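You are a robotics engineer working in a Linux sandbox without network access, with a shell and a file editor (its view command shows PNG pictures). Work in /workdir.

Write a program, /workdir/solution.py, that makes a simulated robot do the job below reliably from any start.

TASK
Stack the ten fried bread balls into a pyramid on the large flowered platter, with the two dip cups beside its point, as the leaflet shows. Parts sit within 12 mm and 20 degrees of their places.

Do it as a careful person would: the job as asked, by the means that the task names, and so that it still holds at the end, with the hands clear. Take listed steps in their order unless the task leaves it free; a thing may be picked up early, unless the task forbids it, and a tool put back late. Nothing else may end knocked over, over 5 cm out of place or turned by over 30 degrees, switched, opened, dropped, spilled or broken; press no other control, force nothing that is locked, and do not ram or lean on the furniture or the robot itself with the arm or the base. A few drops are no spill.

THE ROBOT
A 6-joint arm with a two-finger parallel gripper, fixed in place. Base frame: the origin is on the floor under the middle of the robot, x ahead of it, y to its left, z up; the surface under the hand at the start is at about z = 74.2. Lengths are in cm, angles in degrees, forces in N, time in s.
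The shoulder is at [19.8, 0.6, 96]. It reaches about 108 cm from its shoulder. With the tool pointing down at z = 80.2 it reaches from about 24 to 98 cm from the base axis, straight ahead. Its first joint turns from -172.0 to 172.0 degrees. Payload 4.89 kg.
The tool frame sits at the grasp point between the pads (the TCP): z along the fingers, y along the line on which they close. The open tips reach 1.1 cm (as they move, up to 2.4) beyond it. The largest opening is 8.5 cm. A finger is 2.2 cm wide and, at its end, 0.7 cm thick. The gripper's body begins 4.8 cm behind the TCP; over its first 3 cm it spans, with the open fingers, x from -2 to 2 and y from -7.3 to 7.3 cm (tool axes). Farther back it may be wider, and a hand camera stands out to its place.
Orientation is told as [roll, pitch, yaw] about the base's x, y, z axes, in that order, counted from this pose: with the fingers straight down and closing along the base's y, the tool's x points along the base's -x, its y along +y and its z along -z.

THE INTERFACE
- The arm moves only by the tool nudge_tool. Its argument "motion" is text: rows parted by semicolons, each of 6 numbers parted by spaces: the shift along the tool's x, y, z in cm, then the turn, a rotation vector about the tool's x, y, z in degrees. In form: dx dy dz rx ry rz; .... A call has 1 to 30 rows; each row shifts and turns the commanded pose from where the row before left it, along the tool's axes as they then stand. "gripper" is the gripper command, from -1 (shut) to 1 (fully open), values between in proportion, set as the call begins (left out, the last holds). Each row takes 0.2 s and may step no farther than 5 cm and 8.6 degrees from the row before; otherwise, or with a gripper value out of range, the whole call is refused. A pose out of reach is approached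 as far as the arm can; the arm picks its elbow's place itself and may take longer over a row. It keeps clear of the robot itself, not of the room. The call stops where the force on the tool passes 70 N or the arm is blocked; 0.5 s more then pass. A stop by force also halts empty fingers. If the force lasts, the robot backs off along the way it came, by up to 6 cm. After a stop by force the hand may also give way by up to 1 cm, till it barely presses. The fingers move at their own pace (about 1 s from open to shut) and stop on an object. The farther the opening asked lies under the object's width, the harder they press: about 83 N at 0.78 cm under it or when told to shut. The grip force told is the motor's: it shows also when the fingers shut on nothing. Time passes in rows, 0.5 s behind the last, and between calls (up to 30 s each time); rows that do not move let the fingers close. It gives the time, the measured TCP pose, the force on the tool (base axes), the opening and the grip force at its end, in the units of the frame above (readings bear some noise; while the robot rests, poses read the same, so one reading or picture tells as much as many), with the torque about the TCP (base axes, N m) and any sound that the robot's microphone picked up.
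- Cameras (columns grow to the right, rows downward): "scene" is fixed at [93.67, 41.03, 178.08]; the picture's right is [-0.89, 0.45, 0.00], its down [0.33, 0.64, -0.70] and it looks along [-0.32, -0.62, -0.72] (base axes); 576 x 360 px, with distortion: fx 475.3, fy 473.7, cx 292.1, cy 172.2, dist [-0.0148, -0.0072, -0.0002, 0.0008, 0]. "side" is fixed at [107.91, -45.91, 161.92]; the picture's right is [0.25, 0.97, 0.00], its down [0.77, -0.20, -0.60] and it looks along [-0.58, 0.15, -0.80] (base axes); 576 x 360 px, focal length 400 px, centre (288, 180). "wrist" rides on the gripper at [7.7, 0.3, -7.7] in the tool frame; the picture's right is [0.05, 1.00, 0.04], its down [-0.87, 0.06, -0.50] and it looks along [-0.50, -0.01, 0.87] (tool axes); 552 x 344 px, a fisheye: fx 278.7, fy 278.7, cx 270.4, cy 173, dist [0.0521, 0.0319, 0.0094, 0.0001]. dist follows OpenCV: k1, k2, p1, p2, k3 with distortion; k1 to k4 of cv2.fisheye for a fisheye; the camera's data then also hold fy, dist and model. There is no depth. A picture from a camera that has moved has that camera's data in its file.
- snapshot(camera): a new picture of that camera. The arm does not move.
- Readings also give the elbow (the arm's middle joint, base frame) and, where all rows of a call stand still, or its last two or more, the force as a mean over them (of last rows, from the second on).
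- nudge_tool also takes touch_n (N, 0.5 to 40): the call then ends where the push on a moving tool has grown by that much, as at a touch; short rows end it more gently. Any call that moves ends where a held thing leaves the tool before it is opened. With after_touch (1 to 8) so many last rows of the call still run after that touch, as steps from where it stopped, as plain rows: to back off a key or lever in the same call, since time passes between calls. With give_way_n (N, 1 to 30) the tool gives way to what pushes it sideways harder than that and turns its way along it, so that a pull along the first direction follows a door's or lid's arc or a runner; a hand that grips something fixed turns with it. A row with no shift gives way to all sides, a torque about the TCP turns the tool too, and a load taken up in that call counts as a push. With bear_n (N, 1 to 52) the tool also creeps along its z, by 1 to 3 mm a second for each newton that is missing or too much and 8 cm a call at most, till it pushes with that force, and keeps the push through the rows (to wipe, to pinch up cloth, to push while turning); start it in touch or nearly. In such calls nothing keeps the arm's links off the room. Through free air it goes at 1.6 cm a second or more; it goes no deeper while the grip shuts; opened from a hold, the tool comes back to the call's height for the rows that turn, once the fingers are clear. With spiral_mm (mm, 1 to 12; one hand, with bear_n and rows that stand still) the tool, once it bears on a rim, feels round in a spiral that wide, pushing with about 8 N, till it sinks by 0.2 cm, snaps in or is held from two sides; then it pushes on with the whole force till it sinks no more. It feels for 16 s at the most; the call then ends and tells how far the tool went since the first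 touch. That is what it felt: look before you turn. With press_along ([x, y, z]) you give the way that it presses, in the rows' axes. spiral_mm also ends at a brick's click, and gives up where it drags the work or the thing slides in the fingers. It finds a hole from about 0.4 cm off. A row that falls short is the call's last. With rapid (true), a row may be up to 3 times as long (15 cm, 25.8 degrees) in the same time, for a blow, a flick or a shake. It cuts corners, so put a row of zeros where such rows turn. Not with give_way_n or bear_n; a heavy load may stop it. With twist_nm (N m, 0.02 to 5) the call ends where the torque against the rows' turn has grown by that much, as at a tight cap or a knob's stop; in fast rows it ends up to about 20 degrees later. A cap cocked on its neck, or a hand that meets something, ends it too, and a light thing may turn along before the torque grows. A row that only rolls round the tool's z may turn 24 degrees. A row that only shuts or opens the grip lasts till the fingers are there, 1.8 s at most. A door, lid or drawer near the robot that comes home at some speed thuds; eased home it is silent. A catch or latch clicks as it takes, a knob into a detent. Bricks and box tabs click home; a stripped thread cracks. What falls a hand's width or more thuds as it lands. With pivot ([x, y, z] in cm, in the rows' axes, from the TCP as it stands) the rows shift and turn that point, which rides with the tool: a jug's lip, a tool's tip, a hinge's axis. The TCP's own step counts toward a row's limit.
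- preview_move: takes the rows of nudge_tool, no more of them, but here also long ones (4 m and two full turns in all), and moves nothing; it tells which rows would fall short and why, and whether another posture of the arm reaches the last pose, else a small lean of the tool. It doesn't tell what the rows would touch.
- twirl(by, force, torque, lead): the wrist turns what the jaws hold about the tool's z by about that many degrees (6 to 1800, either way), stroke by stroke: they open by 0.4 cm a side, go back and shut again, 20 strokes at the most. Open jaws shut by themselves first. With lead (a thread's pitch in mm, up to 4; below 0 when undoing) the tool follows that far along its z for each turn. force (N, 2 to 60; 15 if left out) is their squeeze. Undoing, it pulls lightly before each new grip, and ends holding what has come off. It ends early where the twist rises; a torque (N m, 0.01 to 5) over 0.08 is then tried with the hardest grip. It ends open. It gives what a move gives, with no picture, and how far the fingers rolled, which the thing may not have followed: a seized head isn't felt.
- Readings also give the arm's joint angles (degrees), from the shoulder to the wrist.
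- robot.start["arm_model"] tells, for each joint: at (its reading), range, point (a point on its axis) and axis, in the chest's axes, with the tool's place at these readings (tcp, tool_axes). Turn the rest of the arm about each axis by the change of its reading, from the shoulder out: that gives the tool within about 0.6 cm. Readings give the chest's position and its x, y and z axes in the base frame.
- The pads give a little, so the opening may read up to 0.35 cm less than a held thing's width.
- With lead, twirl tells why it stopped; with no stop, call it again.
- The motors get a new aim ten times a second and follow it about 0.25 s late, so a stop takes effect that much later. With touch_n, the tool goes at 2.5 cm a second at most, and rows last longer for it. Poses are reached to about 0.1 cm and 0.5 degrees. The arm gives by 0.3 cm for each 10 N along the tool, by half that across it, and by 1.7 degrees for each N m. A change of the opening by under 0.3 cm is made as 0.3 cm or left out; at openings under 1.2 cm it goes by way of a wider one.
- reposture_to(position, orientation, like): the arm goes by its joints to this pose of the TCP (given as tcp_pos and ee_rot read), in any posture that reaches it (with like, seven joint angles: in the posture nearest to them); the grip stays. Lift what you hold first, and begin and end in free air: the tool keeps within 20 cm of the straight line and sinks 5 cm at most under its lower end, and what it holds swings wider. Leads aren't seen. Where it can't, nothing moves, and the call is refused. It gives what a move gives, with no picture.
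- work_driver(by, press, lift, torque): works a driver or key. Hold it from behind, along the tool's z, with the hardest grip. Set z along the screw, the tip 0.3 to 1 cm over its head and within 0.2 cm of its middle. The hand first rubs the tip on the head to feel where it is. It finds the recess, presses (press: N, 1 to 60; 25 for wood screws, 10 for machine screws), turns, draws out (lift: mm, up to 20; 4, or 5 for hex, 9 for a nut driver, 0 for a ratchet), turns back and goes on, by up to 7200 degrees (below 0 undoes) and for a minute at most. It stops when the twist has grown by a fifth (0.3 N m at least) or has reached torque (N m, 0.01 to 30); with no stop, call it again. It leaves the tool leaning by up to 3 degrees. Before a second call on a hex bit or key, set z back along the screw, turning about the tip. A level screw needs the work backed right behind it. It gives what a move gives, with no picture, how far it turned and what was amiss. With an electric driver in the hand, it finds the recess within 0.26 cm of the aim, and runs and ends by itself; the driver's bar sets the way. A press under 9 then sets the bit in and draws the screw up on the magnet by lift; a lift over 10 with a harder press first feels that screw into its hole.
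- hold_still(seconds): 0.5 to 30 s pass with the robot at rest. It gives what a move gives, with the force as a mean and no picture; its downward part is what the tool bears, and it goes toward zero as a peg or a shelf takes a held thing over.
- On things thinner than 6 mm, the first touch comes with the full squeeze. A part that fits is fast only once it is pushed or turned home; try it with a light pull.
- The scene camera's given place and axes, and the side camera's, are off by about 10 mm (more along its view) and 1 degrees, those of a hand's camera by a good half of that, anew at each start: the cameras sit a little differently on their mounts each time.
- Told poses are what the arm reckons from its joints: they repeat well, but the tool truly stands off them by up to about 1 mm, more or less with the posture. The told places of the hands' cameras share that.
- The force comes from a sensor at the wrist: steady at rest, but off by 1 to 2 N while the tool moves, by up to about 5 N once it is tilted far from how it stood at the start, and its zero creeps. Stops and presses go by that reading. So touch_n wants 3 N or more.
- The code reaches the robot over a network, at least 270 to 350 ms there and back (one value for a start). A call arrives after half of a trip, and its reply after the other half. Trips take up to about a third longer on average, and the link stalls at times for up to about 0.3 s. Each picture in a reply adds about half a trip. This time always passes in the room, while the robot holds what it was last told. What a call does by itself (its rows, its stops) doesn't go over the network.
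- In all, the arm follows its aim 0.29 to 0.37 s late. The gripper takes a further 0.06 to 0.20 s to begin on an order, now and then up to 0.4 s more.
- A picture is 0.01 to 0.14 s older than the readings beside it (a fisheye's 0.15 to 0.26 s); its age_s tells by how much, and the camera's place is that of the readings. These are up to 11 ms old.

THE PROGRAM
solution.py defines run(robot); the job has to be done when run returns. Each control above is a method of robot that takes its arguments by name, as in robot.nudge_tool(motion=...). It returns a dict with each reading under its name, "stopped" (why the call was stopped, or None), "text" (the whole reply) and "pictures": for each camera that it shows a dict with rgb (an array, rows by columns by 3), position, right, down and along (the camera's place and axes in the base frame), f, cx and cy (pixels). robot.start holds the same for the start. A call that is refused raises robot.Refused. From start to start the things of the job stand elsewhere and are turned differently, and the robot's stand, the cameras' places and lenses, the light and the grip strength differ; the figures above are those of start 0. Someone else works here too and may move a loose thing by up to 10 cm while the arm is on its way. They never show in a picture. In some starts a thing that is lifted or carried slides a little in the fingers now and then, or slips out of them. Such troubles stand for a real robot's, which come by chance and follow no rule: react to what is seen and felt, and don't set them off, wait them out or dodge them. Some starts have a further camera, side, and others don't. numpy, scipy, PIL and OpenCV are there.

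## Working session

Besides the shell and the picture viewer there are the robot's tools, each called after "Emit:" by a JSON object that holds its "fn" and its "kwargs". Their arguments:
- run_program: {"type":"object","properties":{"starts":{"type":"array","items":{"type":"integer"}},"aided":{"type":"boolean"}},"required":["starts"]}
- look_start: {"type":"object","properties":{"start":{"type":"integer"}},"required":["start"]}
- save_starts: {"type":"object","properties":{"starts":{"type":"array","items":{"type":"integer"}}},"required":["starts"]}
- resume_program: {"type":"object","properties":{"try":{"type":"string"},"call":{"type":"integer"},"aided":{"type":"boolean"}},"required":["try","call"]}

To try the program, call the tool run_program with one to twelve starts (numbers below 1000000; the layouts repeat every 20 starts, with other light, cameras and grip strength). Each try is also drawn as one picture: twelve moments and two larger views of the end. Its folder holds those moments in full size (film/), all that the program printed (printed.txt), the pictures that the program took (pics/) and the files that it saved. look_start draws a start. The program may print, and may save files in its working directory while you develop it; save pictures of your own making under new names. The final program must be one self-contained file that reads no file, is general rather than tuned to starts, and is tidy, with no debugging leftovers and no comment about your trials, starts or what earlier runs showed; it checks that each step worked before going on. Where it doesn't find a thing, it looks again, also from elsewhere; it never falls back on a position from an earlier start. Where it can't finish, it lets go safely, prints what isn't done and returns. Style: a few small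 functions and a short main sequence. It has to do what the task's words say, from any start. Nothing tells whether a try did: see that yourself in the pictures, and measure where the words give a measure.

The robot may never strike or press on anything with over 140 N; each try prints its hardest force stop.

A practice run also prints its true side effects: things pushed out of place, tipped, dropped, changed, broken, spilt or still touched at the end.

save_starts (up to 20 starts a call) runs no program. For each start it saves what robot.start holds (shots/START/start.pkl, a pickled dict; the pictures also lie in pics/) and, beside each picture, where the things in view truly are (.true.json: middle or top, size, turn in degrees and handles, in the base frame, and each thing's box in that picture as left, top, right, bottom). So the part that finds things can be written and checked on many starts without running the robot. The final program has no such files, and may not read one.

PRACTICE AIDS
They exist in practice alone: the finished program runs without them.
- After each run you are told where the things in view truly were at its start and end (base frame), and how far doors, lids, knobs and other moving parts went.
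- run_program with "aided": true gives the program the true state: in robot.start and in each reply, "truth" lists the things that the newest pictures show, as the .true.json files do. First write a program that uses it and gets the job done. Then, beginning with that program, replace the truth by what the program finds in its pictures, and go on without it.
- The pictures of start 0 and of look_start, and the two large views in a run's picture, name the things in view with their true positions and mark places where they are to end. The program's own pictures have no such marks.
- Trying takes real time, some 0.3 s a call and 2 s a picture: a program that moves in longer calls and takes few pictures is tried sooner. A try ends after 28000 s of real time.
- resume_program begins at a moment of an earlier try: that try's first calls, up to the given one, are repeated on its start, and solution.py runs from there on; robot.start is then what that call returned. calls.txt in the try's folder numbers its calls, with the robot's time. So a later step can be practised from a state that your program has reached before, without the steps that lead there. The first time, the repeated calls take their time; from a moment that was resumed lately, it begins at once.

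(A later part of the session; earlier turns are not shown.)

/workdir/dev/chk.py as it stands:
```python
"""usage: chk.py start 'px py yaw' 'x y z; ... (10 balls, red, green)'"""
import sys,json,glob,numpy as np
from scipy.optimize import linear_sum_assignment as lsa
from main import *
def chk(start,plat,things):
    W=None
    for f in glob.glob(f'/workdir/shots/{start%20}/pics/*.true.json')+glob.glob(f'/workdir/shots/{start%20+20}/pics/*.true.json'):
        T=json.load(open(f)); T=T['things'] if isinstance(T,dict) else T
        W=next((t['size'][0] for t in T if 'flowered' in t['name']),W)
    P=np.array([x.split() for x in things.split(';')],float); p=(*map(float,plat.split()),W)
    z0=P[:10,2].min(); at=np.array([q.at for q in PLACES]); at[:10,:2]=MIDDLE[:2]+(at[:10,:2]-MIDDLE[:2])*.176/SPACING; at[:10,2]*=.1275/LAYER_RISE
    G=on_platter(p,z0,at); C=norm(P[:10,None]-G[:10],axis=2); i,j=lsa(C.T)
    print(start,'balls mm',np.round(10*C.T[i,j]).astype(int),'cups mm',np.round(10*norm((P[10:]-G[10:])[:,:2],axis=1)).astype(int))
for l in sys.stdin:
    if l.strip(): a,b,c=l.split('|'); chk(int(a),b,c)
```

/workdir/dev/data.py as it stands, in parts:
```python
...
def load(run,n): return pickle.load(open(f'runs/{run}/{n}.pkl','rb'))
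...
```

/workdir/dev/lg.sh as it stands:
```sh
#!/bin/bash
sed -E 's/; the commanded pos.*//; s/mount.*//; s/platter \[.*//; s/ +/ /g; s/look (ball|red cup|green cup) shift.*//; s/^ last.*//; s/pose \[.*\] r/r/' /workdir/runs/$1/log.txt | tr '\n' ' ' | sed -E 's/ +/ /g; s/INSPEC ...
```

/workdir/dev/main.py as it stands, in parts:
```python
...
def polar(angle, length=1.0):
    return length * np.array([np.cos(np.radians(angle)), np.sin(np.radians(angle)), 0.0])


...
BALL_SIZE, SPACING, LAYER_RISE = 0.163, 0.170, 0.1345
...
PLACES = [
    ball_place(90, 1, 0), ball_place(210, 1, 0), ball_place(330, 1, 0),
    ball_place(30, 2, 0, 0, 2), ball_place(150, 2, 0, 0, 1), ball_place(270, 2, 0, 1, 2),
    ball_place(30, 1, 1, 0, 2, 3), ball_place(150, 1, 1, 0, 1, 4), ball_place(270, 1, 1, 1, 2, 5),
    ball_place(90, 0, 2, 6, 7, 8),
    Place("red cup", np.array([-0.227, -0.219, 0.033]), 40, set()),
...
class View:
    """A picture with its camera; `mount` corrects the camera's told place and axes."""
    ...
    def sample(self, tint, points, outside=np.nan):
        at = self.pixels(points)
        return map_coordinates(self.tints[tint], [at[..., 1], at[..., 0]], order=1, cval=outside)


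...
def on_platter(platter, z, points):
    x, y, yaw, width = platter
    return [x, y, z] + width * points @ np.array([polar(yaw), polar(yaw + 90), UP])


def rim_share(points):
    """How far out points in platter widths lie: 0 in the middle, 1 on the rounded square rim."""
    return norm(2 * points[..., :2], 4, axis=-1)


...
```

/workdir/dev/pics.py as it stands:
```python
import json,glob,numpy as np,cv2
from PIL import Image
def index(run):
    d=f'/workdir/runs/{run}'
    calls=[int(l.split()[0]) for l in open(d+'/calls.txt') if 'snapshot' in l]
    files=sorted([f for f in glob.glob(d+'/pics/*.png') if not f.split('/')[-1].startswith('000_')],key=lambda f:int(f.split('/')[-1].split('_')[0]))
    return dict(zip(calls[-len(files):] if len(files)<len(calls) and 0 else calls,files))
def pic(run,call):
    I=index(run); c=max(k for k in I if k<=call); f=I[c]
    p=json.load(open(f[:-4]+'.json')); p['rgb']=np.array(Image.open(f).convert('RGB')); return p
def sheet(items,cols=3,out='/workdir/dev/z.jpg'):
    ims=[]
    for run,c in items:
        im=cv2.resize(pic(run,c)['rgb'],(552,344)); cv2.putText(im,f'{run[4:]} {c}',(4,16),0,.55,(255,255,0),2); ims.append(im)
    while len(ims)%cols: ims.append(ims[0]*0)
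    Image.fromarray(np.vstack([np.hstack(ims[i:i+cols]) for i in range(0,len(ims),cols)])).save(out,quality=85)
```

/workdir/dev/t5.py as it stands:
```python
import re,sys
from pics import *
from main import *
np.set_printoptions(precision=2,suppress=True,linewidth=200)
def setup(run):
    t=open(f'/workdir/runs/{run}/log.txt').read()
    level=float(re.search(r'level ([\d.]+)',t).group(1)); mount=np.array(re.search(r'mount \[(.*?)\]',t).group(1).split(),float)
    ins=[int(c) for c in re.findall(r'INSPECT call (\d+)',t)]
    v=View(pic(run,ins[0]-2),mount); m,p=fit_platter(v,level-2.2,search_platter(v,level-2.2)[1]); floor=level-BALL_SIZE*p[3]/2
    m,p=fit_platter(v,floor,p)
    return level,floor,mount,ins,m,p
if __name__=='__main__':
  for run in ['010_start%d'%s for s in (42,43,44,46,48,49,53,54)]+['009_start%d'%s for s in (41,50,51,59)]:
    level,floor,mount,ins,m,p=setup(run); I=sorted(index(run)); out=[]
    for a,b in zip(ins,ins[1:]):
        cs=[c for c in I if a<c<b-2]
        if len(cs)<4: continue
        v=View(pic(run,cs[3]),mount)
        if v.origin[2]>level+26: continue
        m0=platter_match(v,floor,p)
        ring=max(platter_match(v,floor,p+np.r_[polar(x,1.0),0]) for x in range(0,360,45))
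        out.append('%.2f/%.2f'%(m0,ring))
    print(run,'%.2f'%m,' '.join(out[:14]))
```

```bash
cd /workdir && bash dev/lg.sh 029_start44 '1,32p' | cut -c1-330
```

```text
SURVEY call 29 {'ball': 10, 'red cup': 1, 'green cup': 1} level 76.36 
I 33 t 68 filled 0 strays [] off grip 0.31 0.02 -0.24 0.24 -0.05 -0.29 0.26 0.00 -0.29 0.48 0.19 -0.10 -0.36 F 2.2 max 2.5 sq 0.33 r 47.9 down call 85 0.46:0.3 0.36:0.4 0.36:0.4 0.24:0.4(0.01) 0.14:0.5(-0.02) 0.08:2.3 gf 2.0 
I 94 t 181 filled 1 strays [] off 1 grip 0.31 0.02 -0.22 0.24 -0.05 -0.29 F 2.2 max 2.7 sq 0.41 r 48.0 DROP at [ 42.77 -29.36 83.52] Looking again: the ball has slid in the fingers SURVEY call 141 {'ball': 9, 'red cup': 1, 'green cup': 1} level 76.36 
I 145 t 274 filled 1 strays [] off 0 grip 0.18 -0.11 -0.35 F 2.9 max 3.0 sq 0.42 r 36.7 down call 194 0.55:2.1 0.38:-0.2 0.33:1.5 0.23:0.9(-0.09) 0.16:1.3(-0.07) 0.00:1.1(-0.02) -0.04:1.4(-0.09) -0.19:0.8(-0.02) -0.24:1.1(-0.10) -0.34:1.0(-0.04) -0.51:0.9 gf 2.2 
I 203 t 412 filled 2 strays [] off 2 1 grip 0.19 -0.10 -0.34 F 2.6 max 3.0 sq 0.44 r 54.5 down call 237 0.46:0.2 0.37:0.3 0.25:0.1(0.00) 0.25:0.1(-0.01) 0.14:1.1(0.02) 0.08:2.0 gf 2.0 
I 246 t 505 filled 3 strays [] off 2 1 0 grip 0.50 0.24 -0.10 -0.34 0.43 0.14 -0.17 -0.41 F 2.3 max 2.7 sq 0.52 r 55.5 down call 288 0.45:0.0 0.32:0.2 0.21:0.2(-0.01) 0.21:0.2(0.01) 0.13:0.5(-0.04) 0.09:2.2 gf 2.4 
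I 297 t 608 filled 4 strays [] off 1 1 1 2 grip 0.43 0.14 -0.12 -0.36 F 3.5 max 4.0 sq 0.50 r 59.2 DROP at [ 54.02 -29.69 83.54] Looking again: the ball has slid in the fingers SURVEY call 339 {'ball': 6, 'red cup': 1, 'green cup': 1} level 76.36 
I 343 t 691 filled 4 strays [] off 1 1 1 2 grip 0.36 0.07 -0.22 -0.46 F 2.9 max 3.3 sq 0.52 r 61.0 down call 374 0.42:-0.1 0.42:-0.1 0.30:0.0 0.18:0.6(0.01) 0.13:2.0 gf 3.0 
I 383 t 769 filled 5 strays [] off 1 1 2 2 2 grip 0.43 0.12 -0.17 -0.41 F 2.3 max 2.5 sq 0.56 r 65.7 down call 414 0.45:-0.1 0.32:-0.1 0.32:-0.2 0.20:0.0(0.00) 0.10:1.4 gf 2.4 
I 423 t 846 filled 6 strays [] off 1 2 2 2 0 1 grip 0.30 0.01 -0.25 -0.49 F 3.6 max 3.9 sq 0.53 r 66.9 down call 456 0.43:0.4 0.30:0.3(-0.01) 0.31:0.3 0.17:0.3(-0.03) 0.07:0.3(-0.13) gf 3.3 
I 465 t 937 filled 7 strays [] off 1 1 1 - 2 2 0 grip 0.38 0.12 -0.17 -0.41 F 2.4 max 2.8 sq 0.55 r 74.0 down call 495 0.50:-0.3 0.37:-0.3 0.25:-0.1(0.00) 0.16:0.3(-0.18) gf 2.2 
I 504 t 1019 filled 8 strays [] off - 0 1 - - 2 0 2 grip 0.30 0.01 -0.23 -0.47 F 3.9 max 4.0 sq 0.51 r 74.6 DROP at [67.97 1.61 83.54] Looking again: the ball has slid in the fingers SURVEY call 546 {'ball': 2, 'red cup': 1, 'green cup': 1} level 76.36 
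I 550 t 1102 filled 8 strays [] off - 1 1 - - 1 1 1 grip 0.38 0.12 -0.12 -0.36 F 3.1 max 3.5 sq 0.51 r 60.4 Looking again: the ball has slid in the fingers down call 592 0.45:0.1 0.36:0.8 0.36:0.8 0.29:2.2(-0.05) 0.12:2.1(-0.04) 0.08:2.1(-0.07) -0.09:1.8(-0.15) gf 2.1 SURVEY call 616 {'ball': 2, 'red cup': 1, 'green cup': 1} lev
I 620 t 1249 filled 8 strays [] off - 4 1 - - 1 1 2 grip 0.42 0.11 -0.13 -0.42 F 3.1 max 3.6 sq 0.50 r 60.4 down call 647 0.39:0.1 0.36:-0.1 0.24:0.2(-0.20) gf 2.5 
I 656 t 1317 filled 9 strays [] off - - - - - 2 0 1 1 grip 0.43 0.12 -0.17 -0.46 F 2.2 max 2.5 sq 0.54 r 79.1 Looking again: stopped in row 5: the held thing left the tool SURVEY call 699 {'ball': 1, 'red cup': 1, 'green cup': 1} level 76.36 
I 703 t 1400 filled 9 strays [] off - - - - - 2 0 2 0 Looking again: stopped in row 9: the force on the tool passed its limit at 73 N (the readings are from after the stop) SURVEY call 728 {'ball': 0, 'red cup': 1, 'green cup': 1} level 76.36 
I 732 t 1460 filled 0 strays [[55.1, -13.4, 76.4], [57.4, -17.6, 76.4], [50.8, -5.7, 76.4], [59.4, -11.6, 76.4], [54.1, -8.9, 76.7], [58.2, -6.6, 76.6], [65.9, -9.6, 76.5], [57.3, -22.2, 76.5]] off Looking again: stopped in row 3: the force on the tool changed by as much as was asked SURVEY call 756 {'ball': 1, 'red cup': 1, 'gr
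I 760 t 1512 filled 0 strays [[55.2, -13.5, 76.5], [66.0, -9.3, 76.5], [59.3, -11.6, 76.5], [57.5, -17.6, 76.5], [58.2, -6.6, 76.7], [50.8, -5.6, 76.4], [64.9, -13.7, 76.5], [54.1, -8.9, 76.8], [57.4, -22.2, 76.6]] off grip 0.42 0.13 -0.13 -0.37 F 3.3 max 3.6 sq 0.53 r 56.0 down call 791 0.42:0.2 0.29:0.1(0.01) 0.30:0.1 0.21:-0.
I 800 t 1607 filled 0 strays [[66.0, -9.3, 76.5], [58.2, -6.5, 76.7], [59.4, -11.6, 76.4], [50.9, -5.6, 76.4], [64.8, -13.6, 76.5], [57.4, -17.4, 76.3], [54.2, -8.8, 76.7], [55.1, -13.4, 76.4]] off grip 0.37 0.11 -0.18 -0.42 F 3.7 max 4.0 sq 0.49 r 60.7 down call 842 0.49:0.0 0.40:0.2 0.28:0.0(0.03) 0.14:0.1(-0.02) 0.03:0.0(-0.0
I 851 t 1736 filled 0 strays [[59.4, -11.6, 76.3], [55.0, -13.5, 76.3], [64.8, -13.8, 76.3], [54.1, -8.8, 76.6], [50.8, -5.6, 76.2], [58.1, -6.4, 76.6], [57.4, -17.5, 76.3]] off grip 0.37 0.06 -0.18 -0.42 F 3.9 max 4.2 sq 0.44 r 54.3 down call 893 0.48:-0.0 0.37:-0.1 0.27:0.1(0.01) 0.14:0.2(-0.01) 0.14:0.1(-0.02) 0.01:0.1(-0.03)
I 902 t 1864 filled 0 strays [[59.4, -11.8, 76.4], [58.3, -6.6, 76.6], [50.9, -5.6, 76.4], [64.7, -13.8, 76.4], [54.1, -8.9, 76.6], [55.1, -13.5, 76.4]] off grip 0.50 0.19 -0.10 -0.34 F 2.5 max 2.6 sq 0.47 r 45.2 down call 935 0.50:0.1 0.36:0.3 0.26:0.3(0.01) 0.14:0.3(-0.04) 0.14:0.3(0.00) 0.02:0.3(0.00) -0.05:1.8 gf 2.5 
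I 944 t 1961 filled 0 strays [[58.2, -6.5, 76.5], [54.9, -13.5, 76.3], [64.7, -13.8, 76.2], [59.3, -11.7, 76.3], [54.1, -9.0, 76.5]] off grip 0.43 0.12 -0.12 -0.36 F 2.7 max 2.7 sq 0.49 r 60.3 down call 983 0.48:0.5 0.36:0.1 0.25:0.1(0.01) 0.25:0.1(-0.01) 0.13:0.2(-0.04) 0.00:0.1(-0.01) -0.11:0.4(0.00) -0.21:1.3(0.00) -0.26:2.6 
I 992 t 2077 filled 0 strays [[58.1, -6.6, 76.7], [54.9, -13.4, 76.4], [59.3, -11.5, 76.5], [54.1, -8.9, 76.7]] off grip 0.43 0.12 -0.17 -0.41 F 2.7 max 3.2 sq 0.51 r 52.5 down call 1019 0.50:0.0 0.38:-0.1 0.27:-0.1(0.01) 0.28:-0.1(0.01) 0.17:2.1 gf 2.8 
I 1028 t 2159 filled 0 strays [[59.3, -11.7, 76.3], [55.0, -13.6, 76.3], [54.1, -9.1, 76.5]] off grip 0.38 0.12 -0.17 -0.41 F 3.5 max 3.8 sq 0.48 r 48.9 down call 1055 0.47:0.0 0.35:-0.2 0.26:-0.2(-0.03) 0.11:-0.1(-0.02) 0.06:1.4 gf 3.7 
I 1064 t 2238 filled 0 strays [[59.4, -11.7, 76.2], [55.1, -13.7, 76.2]] off grip 0.43 0.14 -0.12 -0.36 F 3.0 max 3.2 sq 0.49 r 54.7 down call 1103 0.42:0.0 0.31:0.2 0.21:0.0(-0.01) 0.21:0.0(-0.01) 0.10:0.1(0.03) -0.02:0.2(0.01) -0.14:0.3(-0.01) -0.24:0.5(0.00) -0.27:3.1 gf 3.3 
I 1112 t 2356 filled 0 strays [[54.9, -13.7, 76.3]] off grip 0.38 0.12 -0.17 -0.41 F 3.8 max 4.1 sq 0.45 r 50.8 down call 1148 0.42:0.3 0.29:0.1(0.01) 0.19:0.4(0.01) 0.19:0.4(-0.01) 0.07:0.5(0.00) -0.04:0.3(0.03) -0.07:3.2 gf 3.3 
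I 1157 t 2457 filled 1 strays [] off 2 grip 0.48 0.19 -0.10 -0.34 F 3.0 max 3.2 sq 0.44 r 36.8 down call 1180 0.53:2.7 gf 2.8 
I 1189 t 2518 filled 2 strays [] off 0 1 grip 0.50 0.24 -0.05 -0.29 F 3.0 max 3.5 sq 0.44 r 47.8 down call 1221 0.45:0.2 0.33:0.4 0.21:0.4(-0.01) 0.11:1.6(0.00) 0.07:3.1 gf 2.9 
I 1230 t 2600 filled 3 strays [] off 0 1 1 grip 0.48 0.14 -0.12 -0.36 F 3.1 max 3.4 sq 0.43 r 55.5 down call 1262 0.43:-0.0 0.31:0.0 0.19:0.1(-0.01) 0.14:1.5(-0.11) 0.07:2.0 gf 2.8 
I 1271 t 2684 filled 4 strays [] off 2 1 2 1 grip 0.50 0.24 -0.10 -0.34 0.48 0.14 -0.12 -0.36 F 2.5 max 2.7 sq 0.51 r 59.2 Looking again: the ball has slid in the fingers down call 1327 0.51:0.0 0.42:-0.1 0.28:-0.1(0.04) 0.17:-0.0(0.02) 0.06:0.1(-0.01) -0.05:-0.3(-0.02) -0.05:-0.3(0.03) -0.17:0.2(-0.02) -0.28:0.5(-0.22) gf 1.7 S
I 1355 t 2868 filled 4 strays [] off 0 1 1 1 grip 0.38 0.12 -0.17 -0.36 F 3.6 max 4.1 sq 0.47 r 36.9 down call 1377 0.56:2.8 gf 3.5 
I 1386 t 2924 filled 5 strays [] off 1 2 2 0 1 grip 0.48 0.19 -0.10 -0.36 0.43 0.14 -0.12 -0.41 F 2.3 max 2.6 sq 0.55 r 60.5 Looking again: the ball has slid in the fingers down call 1421 0.46:1.4 0.42:2.5 gf 1.9 SURVEY call 1445 {'ball': 5, 'red cup': 1, 'green cup': 1} level 76.36 
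```

```bash
cd /workdir && awk '$1>=676 && $1<=712' runs/029_start44/calls.txt | cut -c1-260; sed -n '/INSPECT call 656/,/INSPECT call 760/p' runs/029_start44/log.txt | cut -c1-260
```

```text
676 1350.8 s nudge_tool
677 1352.2 s nudge_tool
678 1354.2 s nudge_tool
679 1356.2 s nudge_tool
680 1358.3 s nudge_tool
681 1358.7 s snapshot
682 1363.5 s nudge_tool
683 1363.8 s snapshot
684 1368.1 s nudge_tool
685 1368.5 s snapshot
686 1371.7 s nudge_tool
687 1372.0 s snapshot
688 1375.2 s nudge_tool
689 1375.5 s snapshot
690 1378.8 s nudge_tool
691 1379.2 s snapshot
692 1382.3 s nudge_tool
693 1382.7 s snapshot
694 1385.5 s nudge_tool
695 1385.9 s snapshot
696 1388.7 s nudge_tool
697 1389.0 s snapshot
698 1391.8 s nudge_tool
699 1392.2 s snapshot
700 1397.6 s nudge_tool
701 1398.0 s snapshot
702 1400.3 s nudge_tool
703 1400.7 s snapshot
704 1406.0 s nudge_tool
705 1406.4 s snapshot
706 1408.7 s nudge_tool
707 1411.3 s nudge_tool
708 1414.0 s nudge_tool
709 1415.8 s nudge_tool
710 1416.3 s snapshot
711 1421.5 s nudge_tool
712 1421.9 s snapshot
INSPECT call 656 t 1317 filled 9 strays [] off - - - - - 2 0 1 1 platter [  57.12  -11.58 -131.2    28.3 ]
   look ball shift [ 0.24 -0.34]
   last 0.21/0.72
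   grip 0.43 0.12 -0.17 -0.46 F 2.2 max 2.5 sq 0.54 pose [ 63.34 -54.53  77.67   0.    -0.3  -13.1 ] r 79.1
Looking again: stopped in row 5: the held thing left the tool; the commanded pose is now the measured one
SURVEY call 699 {'ball': 1, 'red cup': 1, 'green cup': 1} level 76.36 mount [ 0.12 -0.55 -0.61  0.1  -0.37 -0.67] hue [0.29 0.76]
INSPECT call 703 t 1400 filled 9 strays [] off - - - - - 2 0 2 0 platter [  57.1   -11.57 -131.17   28.3 ]
   look ball shift [ 0.15 -1.13]
Looking again: stopped in row 9: the force on the tool passed its limit at 73 N (the readings are from after the stop); the commanded pose is now the measured one
SURVEY call 728 {'ball': 0, 'red cup': 1, 'green cup': 1} level 76.36 mount [ 0.12 -0.55 -0.61  0.1  -0.37 -0.67] hue [0.29 0.76]
INSPECT call 732 t 1460 filled 0 strays [[55.1, -13.4, 76.4], [57.4, -17.6, 76.4], [50.8, -5.7, 76.4], [59.4, -11.6, 76.4], [54.1, -8.9, 76.7], [58.2, -6.6, 76.6], [65.9, -9.6, 76.5], [57.3, -22.2, 76.5]] off  platter [  57.09  -11.57 -131.37   28.39]
Looking again: stopped in row 3: the force on the tool changed by as much as was asked; the commanded pose now lies on the row's line, as far along as the tool got
SURVEY call 756 {'ball': 1, 'red cup': 1, 'green cup': 1} level 76.36 mount [ 0.12 -0.55 -0.61  0.1  -0.37 -0.67] hue [0.29 0.76]
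INSPECT call 760 t 1512 filled 0 strays [[55.2, -13.5, 76.5], [66.0, -9.3, 76.5], [59.3, -11.6, 76.5], [57.5, -17.6, 76.5], [58.2, -6.6, 76.7], [50.8, -5.6, 76.4], [64.9, -13.7, 76.5], [54.1, -8.9, 76.8], [57.4, -22.2, 76.6]] off  platter [  57.05  -11.53 -131
```

```bash
cd /workdir/dev && python3 -c "
from pics import *
I=index('029_start44'); print([c for c in I if 650<c<735])
sheet([('029_start44',c) for c in I if 654<c<712][:18],cols=4)
"
```

```text
[654, 656, 658, 661, 671, 681, 683, 685, 687, 689, 691, 693, 695, 697, 699, 701, 703, 705, 710, 712, 714, 716, 718, 720, 722, 724, 726, 728, 730, 732]
```

View /workdir/dev/z.jpg

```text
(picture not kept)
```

```bash
cd /workdir/dev && bash lg.sh 029_start49 '9,16p' | cut -c1-260; python3 -c "
from pics import *
I=index('029_start49'); L=[c for c in I if c>560]; print(L[:40])
"; python3 - <<'Q'
import json,glob,numpy as np
for s in range(20):
    T={}
    for f in glob.glob(f'/workdir/shots/{s}/pics/*.true.json'):
        d=json.load(open(f)); d=d['things'] if isinstance(d,dict) else d
        for t in d: T[(t['name'],tuple(np.round(t.get('centre',t.get('top',[0,0,0])),0)))]=t
    P=[t for t in T.values() if 'flowered' in t['name']][0]
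    Ls=[t for t in T.values() if 'leaflet' in t['name']]
    a=np.radians(P['yaw']); R=np.array([[np.cos(a),np.sin(a)],[-np.sin(a),np.cos(a)]])
    pol=lambda c:'r%.0f b%.0f'%(np.hypot(c[0]-6,c[1]),np.degrees(np.arctan2(c[1],c[0]-6)))
    pl=[t for t in T.values() if 'plate' in t['name'] and 'flowered' not in t['name']]
    print(s,'P',pol(P['centre']),'yaw %.0f'%P['yaw'],[(np.round(R@(np.array(L['centre'][:2])-P['centre'][:2])).tolist(),round((L['yaw']-P['yaw']+180)%360-180),np.round(L['size']).tolist()) for L in Ls], [np.round(R@(np.array(L['centre'][:2])-P['centre'][:2])).tolist() for L in pl][:3])
print(set(k[0] for k in T))
Q
```

```text
I 351 t 668 filled 5 strays [] off 3 3 0 1 3 grip 0.52 0.19 -0.10 -0.37 F 3.1 max 3.6 sq 0.48 r 79.6 down call 379 0.37:-0.7 0.27:-0.5(-0.04) 0.27:-0.6(-0.13) gf 2.5 
I 388 t 742 filled 6 strays [] off 2 2 1 0 1 1 grip 0.46 0.16 -0.13 -0.45 F 2.6 max 3.0 sq 0.49 r 81.5 down call 419 0.39:-0.2 0.29:0.3(-0.05) 0.18:0.1(0.05) 0.08:0.9(-0.17) gf 2.6 
I 428 t 824 filled 7 strays [] off 2 3 1 - 1 1 0 grip 0.40 0.11 -0.16 -0.37 F 3.0 max 3.4 sq 0.49 r 85.6 Looking again: the ball has slid in the fingers DROP at [ 50.56 -46.45 84.04] down call 477 0.47:-0.1 0.39:-0.4 0.28:-0.3(0.03) 0.18:0.2(0.00) 0.08:0.2(0.0
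I 502 t 986 filled 7 strays [[53.2, -46.7, 77.4]] off 6 2 0 - 1 0 1 grip 0.40 0.11 -0.13 -0.37 F 3.2 max 3.6 sq 0.48 r 66.4 down call 540 0.43:-0.4 0.31:-0.3 0.20:-0.3(0.05) 0.08:-0.1(-0.05) 0.08:-0.1(0.00) -0.01:0.2(-0.07) -0.10:0.7(-0.12) -0.18:1.7 gf 2.7 
I 549 t 1090 filled 8 strays [] off - 1 2 - 1 0 0 2 grip 0.46 0.19 -0.10 -0.40 F 3.7 max 3.8 sq 0.44 r 89.7 down call 579 0.52:-0.0 0.38:-0.2 0.24:-0.5(0.00) 0.13:-0.5(0.02) 0.12:2.2 gf 2.8 
I 588 t 1168 filled 8 strays [] off - 2 1 - 1 1 1 2 grip 0.46 0.16 -0.10 -0.33 F 2.2 max 2.6 sq 0.48 r 85.6 down call 617 0.39:-0.3 0.39:-0.4 0.31:0.5 0.14:0.9(-0.30) gf 1.9 
I 626 t 1241 filled 9 strays [] off - - - - 2 1 1 2 2 Looking again: no ball is to be seen SURVEY call 645 {'ball': 0, 'red cup': 1, 'green cup': 1} level 77.14 
I 649 t 1284 filled 9 strays [] off - - - 7 - 1 1 2 2 Looking again: no ball is to be seen SURVEY call 668 {'ball': 0, 'red cup': 1, 'green cup': 1} level 77.14 
[586, 588, 590, 593, 603, 605, 624, 626, 627, 629, 631, 633, 635, 637, 639, 641, 643, 645, 647, 649, 650, 652, 654, 656, 658, 660, 662, 664, 666, 668, 670, 672, 673, 675, 677, 679, 681, 683, 685, 687]
0 P r62 b-44 yaw 163 [] [[14.0, 27.0]]Traceback (most recent call last):
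  File "<stdin>", line 7, in <module>
IndexError: list index out of range
```

```bash
cd /workdir/dev && python3 -c "
from pics import *
sheet([('029_start49',c) for c in (627,631,633,635,654,656,658,677,679)],cols=3)
"; ls ../shots/1 ../shots/1/pics; python3 - <<'Q'
import json,glob,numpy as np
N=set()
for s in range(20):
    for f in glob.glob(f'/workdir/shots/{s}/pics/*.true.json'):
        d=json.load(open(f)); d=d['things'] if isinstance(d,dict) else d
        N|={t['name'] for t in d}
print(N); print(d[0])
Q
```

```text
../shots/1:
pics
start.pkl

../shots/1/pics:
000_scene.json
000_scene.png
000_scene.true.json
000_side.json
000_side.png
000_side.true.json
000_wrist.json
000_wrist.png
000_wrist.true.json
{'large flowered platter', 'mint chutney cup', 'tomato sauce cup', 'fried bread ball', 'steel draining plate', 'platter leaflet'}
{'name': 'fried bread ball', 'centre': [54.3, -58.5, 77.3], 'size': [4.7, 4.7, 4.6], 'yaw': -90.0, 'tilt': 0, 'foot_top_z': [75.0, 79.6], 'box': [312, 131, 329, 147]}
```

View /workdir/dev/z.jpg

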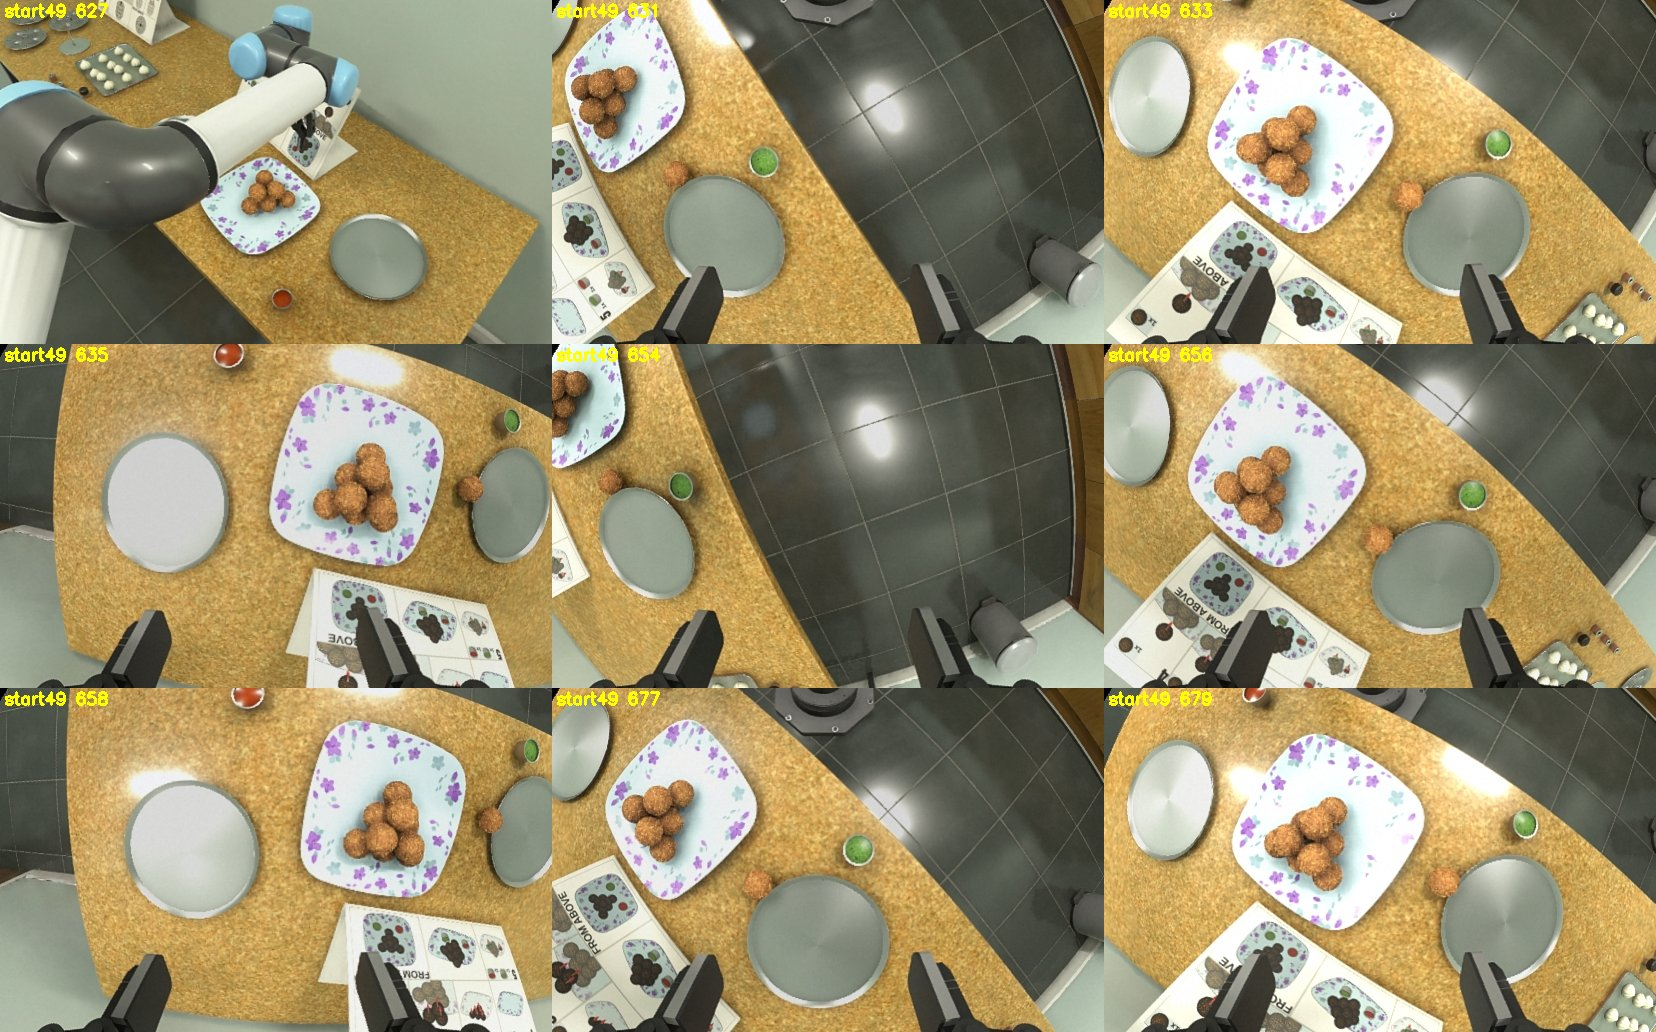

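```bash
cd /workdir/dev
cat > t7.py <<'Q'
from t5 import *
import glob,os,pickle
seen=set(); out={}
for d in sorted(glob.glob('/workdir/runs/0*_start*'),reverse=True):
    run=os.path.basename(d); s=int(run.split('start')[1])
    if s in seen or run[:3] not in('009','010','027','029'): continue
    seen.add(s)
    level,floor,mount,ins,m,p=setup(run)
    v=View(pic(run,ins[6]-2),mount); D=BALL_SIZE*p[3]
    ring=np.array([polar(a) for a in range(0,360,3)]); ring=ring/rim_share(ring)[:,None]*1.15
    pts=on_platter(p,floor,ring)
    f=lambda pts:np.array([np.nanmedian(v.sample(n,pts)) for n in('red','yellow')]+[np.log(np.nanmedian(v.sample('grey',pts)))])
    b=on_platter(p,level,PLACES[0].at)+np.vstack([r*ring for r in (.5,1.5,2.2)])
    c,bb=f(pts),f(b); out[s]=run
    print(run,'ball',bb,'counter',c,'diff',bb-c,'r-b %.2f / %.2f'%((bb-c)[:2].sum(),bb[:2].sum()))
Q
python3 t7.py; python3 - <<'Q'
import json,glob,numpy as np
for s in range(20):
    T={}
    for f in glob.glob(f'/workdir/shots/{s}/pics/*.true.json')+glob.glob(f'/workdir/shots/{s+20}/pics/*.true.json'):
        d=json.load(open(f)); d=d['things'] if isinstance(d,dict) else d
        for t in d: T[(f.split('/')[3],t['name'],tuple(np.round(t.get('centre',t.get('top',[0,0,0])),0)))]=t
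    for k in (s,s+20):
      U=[t for kk,t in T.items() if kk[0]==str(k)]
      P=[t for t in U if 'flowered' in t['name']]; Ls=[t for t in U if 'leaflet' in t['name']]
      if not P or not Ls: continue
      P=P[0]
      a=np.radians(P['yaw']); R=np.array([[np.cos(a),np.sin(a)],[-np.sin(a),np.cos(a)]])
      pol=lambda c:'r%.0f b%.0f'%(np.hypot(c[0]-6,c[1]),np.degrees(np.arctan2(c[1],c[0]-6)))
      pl=[t for t in U if 'plate' in t['name'] and 'flowered' not in t['name']]
      rel=lambda L:np.round(R@(np.array(L['centre'][:2])-P['centre'][:2])).astype(int).tolist()
      print(k,'P',pol(P['centre']),'yaw %.0f'%P['yaw'],[(rel(L),round((L['yaw']-P['yaw']+180)%360-180),np.round(L['size']).astype(int).tolist()) for L in Ls], [rel(L) for L in pl][:3],[rel(L) for L in U if 'cup' in L['name']]); break
Q
```

```text
029_start78 ball [0.47 0.64 4.98] counter [0.29 0.2  5.04] diff [ 0.17  0.44 -0.06] r-b 0.61 / 1.11
029_start77 ball [0.32 0.56 4.82] counter [0.18 0.2  4.78] diff [0.13 0.37 0.04] r-b 0.50 / 0.88
029_start75 ball [0.48 0.99 4.75] counter [0.47 0.28 4.95] diff [ 0.01  0.71 -0.2 ] r-b 0.72 / 1.47
029_start63 ball [0.3  0.73 5.  ] counter [0.18 0.43 5.09] diff [ 0.12  0.29 -0.09] r-b 0.41 / 1.03
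029_start60 ball [0.37 0.49 4.8 ] counter [0.26 0.2  5.03] diff [ 0.11  0.29 -0.23] r-b 0.40 / 0.86
029_start49 ball [0.35 0.52 5.08] counter [0.2  0.54 5.12] diff [ 0.15 -0.02 -0.05] r-b 0.13 / 0.87
029_start44 ball [0.28 0.71 4.99] counter [0.16 0.27 5.04] diff [ 0.12  0.44 -0.05] r-b 0.56 / 0.99
029_start42 ball [0.38 0.71 4.94] counter [0.19 0.47 4.82] diff [0.19 0.24 0.12] r-b 0.43 / 1.09
027_start76 ball [0.22 1.06 5.21] counter [0.15 0.49 5.23] diff [ 0.08  0.57 -0.02] r-b 0.64 / 1.28
027_start71 ball [0.39 0.44 4.9 ] counter [0.17 0.25 5.05] diff [ 0.22  0.19 -0.15] r-b 0.41 / 0.83
027_start67 ball [0.23 0.74 5.09] counter [0.21 0.02 5.18] diff [ 0.02  0.72 -0.09] r-b 0.75 / 0.97
027_start65 ball [0.21 0.83 4.85] counter [0.13 0.3  5.03] diff [ 0.08  0.54 -0.18] r-b 0.61 / 1.05
027_start48 ball [0.29 0.35 4.83] counter [0.11 0.27 4.89] diff [ 0.18  0.08 -0.06] r-b 0.26 / 0.65
027_start46 ball [0.33 0.85 5.01] counter [0.21 0.08 5.08] diff [ 0.12  0.77 -0.07] r-b 0.89 / 1.18
010_start54 ball [0.4  0.38 5.11] counter [0.23 0.34 5.16] diff [ 0.18  0.05 -0.05] r-b 0.22 / 0.79
010_start53 ball [0.46 0.5  5.14] counter [0.32 0.06 5.19] diff [ 0.14  0.44 -0.05] r-b 0.58 / 0.96
010_start43 ball [0.36 0.7  4.98] counter [0.21 0.03 5.01] diff [ 0.14  0.67 -0.03] r-b 0.81 / 1.05
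009_start59 ball [0.35 0.82 4.91] counter [0.29 0.18 5.02] diff [ 0.06  0.64 -0.11] r-b 0.70 / 1.17
009_start51 ball [0.38 0.72 5.05] counter [0.19 0.53 5.11] diff [ 0.19  0.2  -0.06] r-b 0.38 / 1.10
009_start50 ball [0.29 0.62 4.95] counter [0.24 0.13 4.92] diff [0.05 0.49 0.03] r-b 0.54 / 0.91
009_start41 ball [0.34 0.94 4.99] counter [0.32 0.2  4.93] diff [0.02 0.74 0.06] r-b 0.76 / 1.28
7 P r62 b-34 yaw -150 [([11, 33], -1, [42, 19, 26])] [[32, 5]] [[-25, -14], [6, -17]]
28 P r60 b-27 yaw -168 [([-8, 31], 23, [40, 18, 26])] [[24, 17]] [[-12, -20], [29, 0]]
```

```bash
cd /workdir && grep -E "grip" runs/029_start63/log.txt | cut -c1-200; grep -E "grip" runs/029_start75/log.txt | cut -c1-120;  grep -E '!' runs/029_start{42,60,78}/log.txt | cut -c1-130; grep -oE "(Looking again|filled).{0,45}" runs/029_start44/log.txt | sed -E 's/ strays.*//; s/Looking again//' | tail -n +42 | tr '\n' ' ' | cut -c1-2500; echo; echo '78|52.5 -35.4 -134|52.6 -42.7 75.8;53.3 -39.6 79.1;60.3 -35.2 75.8;52.2 -34.9 79.2;50.8 -37.7 75.8;54.3 -37.1 82.8;56.5 -39.1 75.8;57 -36.1 79.2;54.8 -34 75.8;49.9 -32.9 75.8;52.4 -26.7 0;43.8 -35.8 0' | python3 dev/chk.py
```

```text
   grip 0.37 0.10 -0.03! F 2.3 max 2.6 sq 0.27 pose [ 21.6  -45.76  77.11  -0.1   -0.1  -39.4 ] r 48.3
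   grip 0.36 0.09 0.39! 0.29 -0.01 0.32! 0.19 -0.04 -0.24 F 2.4 max 2.8 sq 0.35 pose [ 14.06 -47.79  77.12   0.1    0.   -38.7 ] r 48.5
   grip 0.19 -0.04 -0.07! F 2.6 max 3.7 sq 0.39 pose [ 27.68 -51.58  77.19   0.     0.   -39.3 ] r 56.0
   grip 0.16 -0.11 -0.11! F 3.5 max 6.6 sq 0.42 pose [ 12.2  -57.44  77.14   0.3    0.1  -39.  ] r 57.8
   grip 0.26 -0.01 -0.04! 0.39 0.12 -0.17 -0.21! F 3.6 max 6.2 sq 0.46 pose [ 19.37 -56.83  77.2    0.1    0.   -39.1 ] r 58.4
   grip 0.49 0.16 -0.07 -0.30 0.39 0.09 -0.17 -0.07! 0.36 0.03 -0.21 -0.24! F 3.5 max 5.5 sq 0.54 pose [ 24.14 -59.23  77.18  -0.2    0.   -38.9 ] r 61.9
   grip 0.36 0.09 -0.07! -0.27 F 2.8 max 3.2 sq 0.55 pose [ 69.91 -17.22  77.13   0.2    0.2  -27.2 ] r 66.2
   grip 0.36 0.12 -0.11 -0.27 F 3.5 max 3.6 sq 0.53 pose [ 34.05 -64.3   77.21   0.1   -0.4  -39.2 ] r 70.2
   grip 0.36 0.09 0.45! 0.16 0.16 -0.07 -0.54 F 9.8 max 18.9 sq 0.49 pose [ 76.26 -13.45  77.2   -0.4    0.   -39.3 ] r 71.5
   grip 0.45 0.16 -0.11 -0.07! F 4.2 max 8.0 sq 0.49 pose [ 74.12 -22.23  77.13  -0.5   -0.1  -38.9 ] r 71.7
   grip 0.45 0.12 -0.11 -0.07! F 4.0 max 6.3 sq 0.48 pose [ 83.64 -12.75  77.21   0.1   -0.1  -39.4 ] r 78.7
   grip 0.45 0.12 -0.11 0.65! F 1.6 max 3.1 sq 0.53 pose [ 60.71 -12.21  77.16  -0.1   -0.1  -39.2 ] r 56.1
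   grip 0.36 0.09 0.36! 0.19 0.19 -0.07 -0.04! -0.24 F 2.3 max 5.4 sq 0.61 pose [ 83.26 -20.44  77.19   0.2    0.1  -38.8 ] r 79.9
   grip 0.16 -0.07 -0.07 F 15.1 max 15.3 sq 0.61 pose [ 35.51 -21.9   76.67   0.    -0.3  -39.6 ] r 36.7
   grip 0.16 -0.11 -0.11 F 15.5 max 15.9 sq 0.61 pose [ 58.04  -8.15  76.66   0.4   -0.3  -39.7 ] r 52.7
   grip 0.35 0.06 -0.14! 0.22 -0.05 -0.37 F 2.2 max 2.3 sq 0.33 pose [ 34.45 -33.75  78.34   0.     0.1  -49.1 ] r 44.1
   grip 0.31 0.03 -0.21! 0.48 0.15 -0.08 -0.37 0.42 0.12 -0.14 -0.33! 0.35 0.03 -0.24 -0.53 F 2.7 max 3.0 sq 0.41 pose [
   grip 0.19 -0.08 -0.41 F 2.2 max 2.6 sq 0.45 pose [ 43.08 -19.98  78.35   0.     0.   -18.9 ] r 42.1
   grip 0.42 0.15 -0.14 -0.41 F 3.5 max 4.0 sq 0.43 pose [ 44.05 -35.27  78.4   -0.1    0.1  -48.7 ] r 51.9
   grip 0.43 0.16 -0.16 -0.36! 0.40 0.13 -0.16 -0.36! 0.32 -0.00 -0.23 -0.49 F 2.7 max 3.0 sq 0.51 pose [ 38.13 -46.7   
   grip 0.39 0.12 -0.21 -0.50 F 4.0 max 4.4 sq 0.46 pose [ 44.89 -41.27  78.39   0.    -0.1  -19.  ] r 56.7
   grip 0.42 0.15 -0.08! -0.37 F 3.2 max 3.4 sq 0.46 pose [ 55.72 -21.99  78.54  -0.4   -0.1  -18.7 ] r 54.4
   grip 0.51 0.19 -0.05 -0.30! 0.39 0.06 -0.24 -0.41! 0.28 -0.01 -0.30 -0.57 F 2.9 max 3.0 sq 0.54 pose [ 81.33   6.49  
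   grip 0.40 0.13 -0.23 -0.43! 0.23 -0.04 -0.32 -0.59 F 3.0 max 3.2 sq 0.61 pose [ 82.35   0.21  78.42   0.2    0.1  -18
   grip 0.36 0.07 -0.20! -0.49 F 3.6 max 3.8 sq 0.59 pose [ 88.56  11.36  78.32  -0.1    0.   -19.  ] r 83.3
   grip 0.31 0.03 -0.17! -0.44 F 3.5 max 3.7 sq 0.56 pose [89.39 -2.16 78.36 -0.2   0.    4.9 ] r 83.4
   grip 0.32 0.04 -0.20! -0.36! 0.29 -0.00 -0.20! -0.40! 0.23 -0.04 -0.36 -0.49! F 2.6 max 3.7 sq 0.64 pose [ 82.13  -8.
   grip 0.32 -0.00 -0.23 -0.56 F 3.5 max 3.9 sq 0.60 pose [ 93.65   3.42  78.48   0.1    0.2  -19.  ] r 87.7
   grip 0.13 -0.04! -0.04 F 22.1 max 22.7 sq 0.60 pose [ 69.29   9.24  77.75   0.     0.4  -18.8 ] r 64.0
   grip 0.16 -0.07 -0.07 F 20.9 max 21.2 sq 0.60 pose [ 39.1  -17.02  77.81   0.    -0.4  -18.8 ] r 37.2
runs/029_start42/log.txt:   grip 0.29 0.02 -0.14! F 2.1 max 2.7 sq 0.33 pose [ 77.64 -29.47  78.46   0.1   -0.1  -47.  ] r 77.5
runs/029_start42/log.txt:   grip 0.21 -0.03 -0.03! F 26.2 max 38.7 sq 0.33 pose [ 56.38 -15.98  77.91   0.2    0.3  -46.4 ] r 52.9
runs/029_start60/log.txt:   grip 0.22 -0.02 -0.06! F 3.5 max 5.7 sq 0.39 pose [ 71.63 -26.96  78.12  -0.4    0.3  -44.5 ] r 71.0
runs/029_start78/log.txt:   grip 0.13 -0.08! -0.08 F 29.3 max 30.0 sq 0.18 pose [ 24.49 -33.31  76.5   -0.3   -0.5  -37.5 ] r 38.1
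filled 6 filled 7 filled 8 filled 9 : stopped in row 5: the force on the tool cha filled 1 : stopped in row 4: the force on the tool cha filled 1 : stopped in row 3: the force on the tool cha filled 1 filled 0 filled 0 filled 0 filled 0 filled 0 filled 0 filled 0 filled 0 filled 1 filled 2 filled 3 filled 4 filled 5 filled 6 filled 7 filled 8 filled 9 : no ball is to be seen filled 9 : no ball is to be seen filled 9 : no ball is to be seen filled 9 : no ball is to be seen filled 9 : no ball is to be seen filled 9 : no ball is to be seen filled 9 : no ball is to be seen filled 9 : no ball is to be seen 

78 balls mm [4 2 6 4 9 2 2 2 2 3] cups mm [1 1]
```

```bash
cd /workdir && bash dev/lg.sh 029_start78 '9,18p' | cut -c1-330;  bash dev/lg.sh 029_start77 '13,20p' | cut -c1-330; cat dev/chk.py
```

```text
I 303 t 603 filled 5 strays [] off 1 0 0 1 1 grip 0.49 0.17 -0.08 F 3.0 max 3.3 sq 0.18 r 74.1 down call 334 0.45:0.1 0.33:0.2 0.23:-0.1(0.01) 0.12:0.6(0.02) 0.11:3.2 gf 2.7 
I 342 t 682 filled 6 strays [] off 1 0 1 1 1 1 grip 0.40 0.13 -0.10 F 4.1 max 4.7 sq 0.18 r 79.0 down call 383 0.44:-0.1 0.33:-0.3 0.20:0.1(0.00) 0.20:0.1(-0.02) 0.10:0.4(-0.10) -0.02:0.9(-0.07) -0.10:1.3(-0.12) -0.18:1.5(-0.12) gf 4.0 
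I 391 t 796 filled 7 strays [] off 1 0 5 3 1 1 1 grip 0.40 0.13 -0.10 F 3.6 max 3.8 sq 0.18 r 79.6 down call 426 0.48:0.1 0.36:0.1 0.25:-0.1(0.02) 0.15:-0.1(-0.02) 0.03:0.7(-0.08) -0.06:1.0(-0.17) gf 3.1 
I 434 t 893 filled 8 strays [] off - 1 6 2 5 1 1 1 grip 0.40 0.13 -0.10 F 3.9 max 4.4 sq 0.18 r 84.7 DROP at [ 69.53 -30.11 82.74] Looking again: the ball has slid in the fingers SURVEY call 475 {'ball': 2, 'red cup': 1, 'green cup': 1} level 75.71 
I 479 t 976 filled 8 strays [] off - 2 5 1 6 1 1 1 grip 0.40 0.13 -0.08 F 4.2 max 4.5 sq 0.18 r 72.5 down call 507 0.52:-0.0 0.40:-0.1 0.30:-0.3 0.20:0.7(-0.13) gf 3.8 
I 515 t 1043 filled 9 strays [] off - - - - 6 3 1 1 0 grip 0.40 0.13 -0.10 F 3.7 max 4.2 sq 0.18 r 86.1 down call 556 0.44:0.1 0.32:0.1 0.21:0.2(-0.01) 0.11:0.6(0.01) -0.01:0.3(-0.01) -0.01:0.4(-0.01) -0.14:0.4(-0.05) -0.24:0.8(-0.19) gf 3.5 
I 564 t 1157 filled 10 strays [] off - - - 2 8 2 2 4 2 2 grip 0.13 -0.10 -0.10 F 27.5 max 28.1 sq 0.18 r 47.6 down call 595 0.47:-0.1 0.33:0.1 0.23:-0.2(-0.01) 0.12:-0.2(0.00) 0.10:2.7 gf 27.4 
I 603 t 1237 filled 11 strays [] off - - - 4 9 4 2 4 2 2 1 grip 0.13 -0.08! -0.08 F 29.3 max 30.0 sq 0.18 r 38.1 down call 637 0.49:0.1 0.36:-0.1 0.24:-0.4(0.02) 0.13:-0.2(-0.01) 0.13:-0.2(-0.02) 0.10:2.9 gf 28.4 
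I 645 t 1326 filled 12 strays [] off - - - - 11 2 2 3 2 2 1 1 The pyramid and both cups are in place. END calls 646 cpu 28 
I 504 t 982 filled 8 strays [] off - 1 1 - - 2 2 2 grip 0.36 0.08 -0.20 -0.40 F 3.3 max 3.6 sq 0.50 r 70.9 down call 531 0.46:0.2 0.37:0.4 0.29:0.5(-0.29) gf 3.2 
I 540 t 1050 filled 9 strays [] off - 4 - - 1 3 0 1 1 grip 0.36 0.08 -0.20 -0.40 F 3.7 max 4.1 sq 0.46 r 90.3 down call 573 0.47:0.1 0.35:0.1 0.26:0.3(0.01) 0.15:0.4(-0.03) 0.09:1.8(0.03) 0.09:3.3 gf 3.6 
I 582 t 1138 filled 9 strays [] off - - - - 1 1 1 0 1 grip 0.44 0.16 -0.12 -0.36 F 2.5 max 2.8 sq 0.48 r 83.0 down call 624 0.47:-0.1 0.38:-0.0 0.26:0.2(-0.01) 0.13:0.0(-0.01) 0.03:-0.1(-0.02) -0.04:-0.3(0.02) -0.17:-0.2(-0.08) -0.28:-0.1(-0.22) gf 2.4 
I 633 t 1251 filled 10 strays [] off - - - - - 4 4 0 3 0 Looking again: no red cup is to be seen SURVEY call 652 {'ball': 0, 'red cup': 0, 'green cup': 1} level 76.55 
I 656 t 1293 filled 10 strays [] off - - - 4 - 3 3 5 2 0 Looking again: no red cup is to be seen SURVEY call 675 {'ball': 0, 'red cup': 1, 'green cup': 1} level 76.55 
I 679 t 1337 filled 10 strays [] off - 4 - - - 5 4 5 2 1 grip 0.16 -0.04 -0.04 F 20.2 max 46.2 sq 0.48 r 38.9 down call 712 0.50:-0.0 0.39:-0.1 0.31:-0.0 0.19:-0.0(-0.02) 0.08:-0.0(0.02) 0.02:1.4 gf 19.9 
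I 720 t 1422 filled 11 strays [] off - - - - - 3 5 3 2 1 1 grip 0.16 -0.04 -0.04 F 20.5 max 20.8 sq 0.48 r 62.0 down call 752 0.38:0.5 0.30:0.1(0.02) 0.30:0.1(-0.01) 0.20:-0.2(0.00) 0.14:3.0 gf 20.5 
I 760 t 1509 filled 12 strays [] off - - - - 2 2 5 4 2 1 1 1 The pyramid and both cups are in place. END calls 761 cpu 31 
"""usage: chk.py start 'px py yaw' 'x y z; ... (10 balls, red, green)'"""
import sys,json,glob,numpy as np
from scipy.optimize import linear_sum_assignment as lsa
from main import *
def chk(start,plat,things):
    W=None
    for f in glob.glob(f'/workdir/shots/{start%20}/pics/*.true.json')+glob.glob(f'/workdir/shots/{start%20+20}/pics/*.true.json'):
        T=json.load(open(f)); T=T['things'] if isinstance(T,dict) else T
        W=next((t['size'][0] for t in T if 'flowered' in t['name']),W)
    P=np.array([x.split() for x in things.split(';')],float); p=(*map(float,plat.split()),W)
    z0=P[:10,2].min(); at=np.array([q.at for q in PLACES]); at[:10,:2]=MIDDLE[:2]+(at[:10,:2]-MIDDLE[:2])*.176/SPACING; at[:10,2]*=.1275/LAYER_RISE
    G=on_platter(p,z0,at); C=norm(P[:10,None]-G[:10],axis=2); i,j=lsa(C.T)
    print(start,'balls mm',np.round(10*C.T[i,j]).astype(int),'cups mm',np.round(10*norm((P[10:]-G[10:])[:,:2],axis=1)).astype(int))
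for l in sys.stdin:
    if l.strip(): a,b,c=l.split('|'); chk(int(a),b,c)
```

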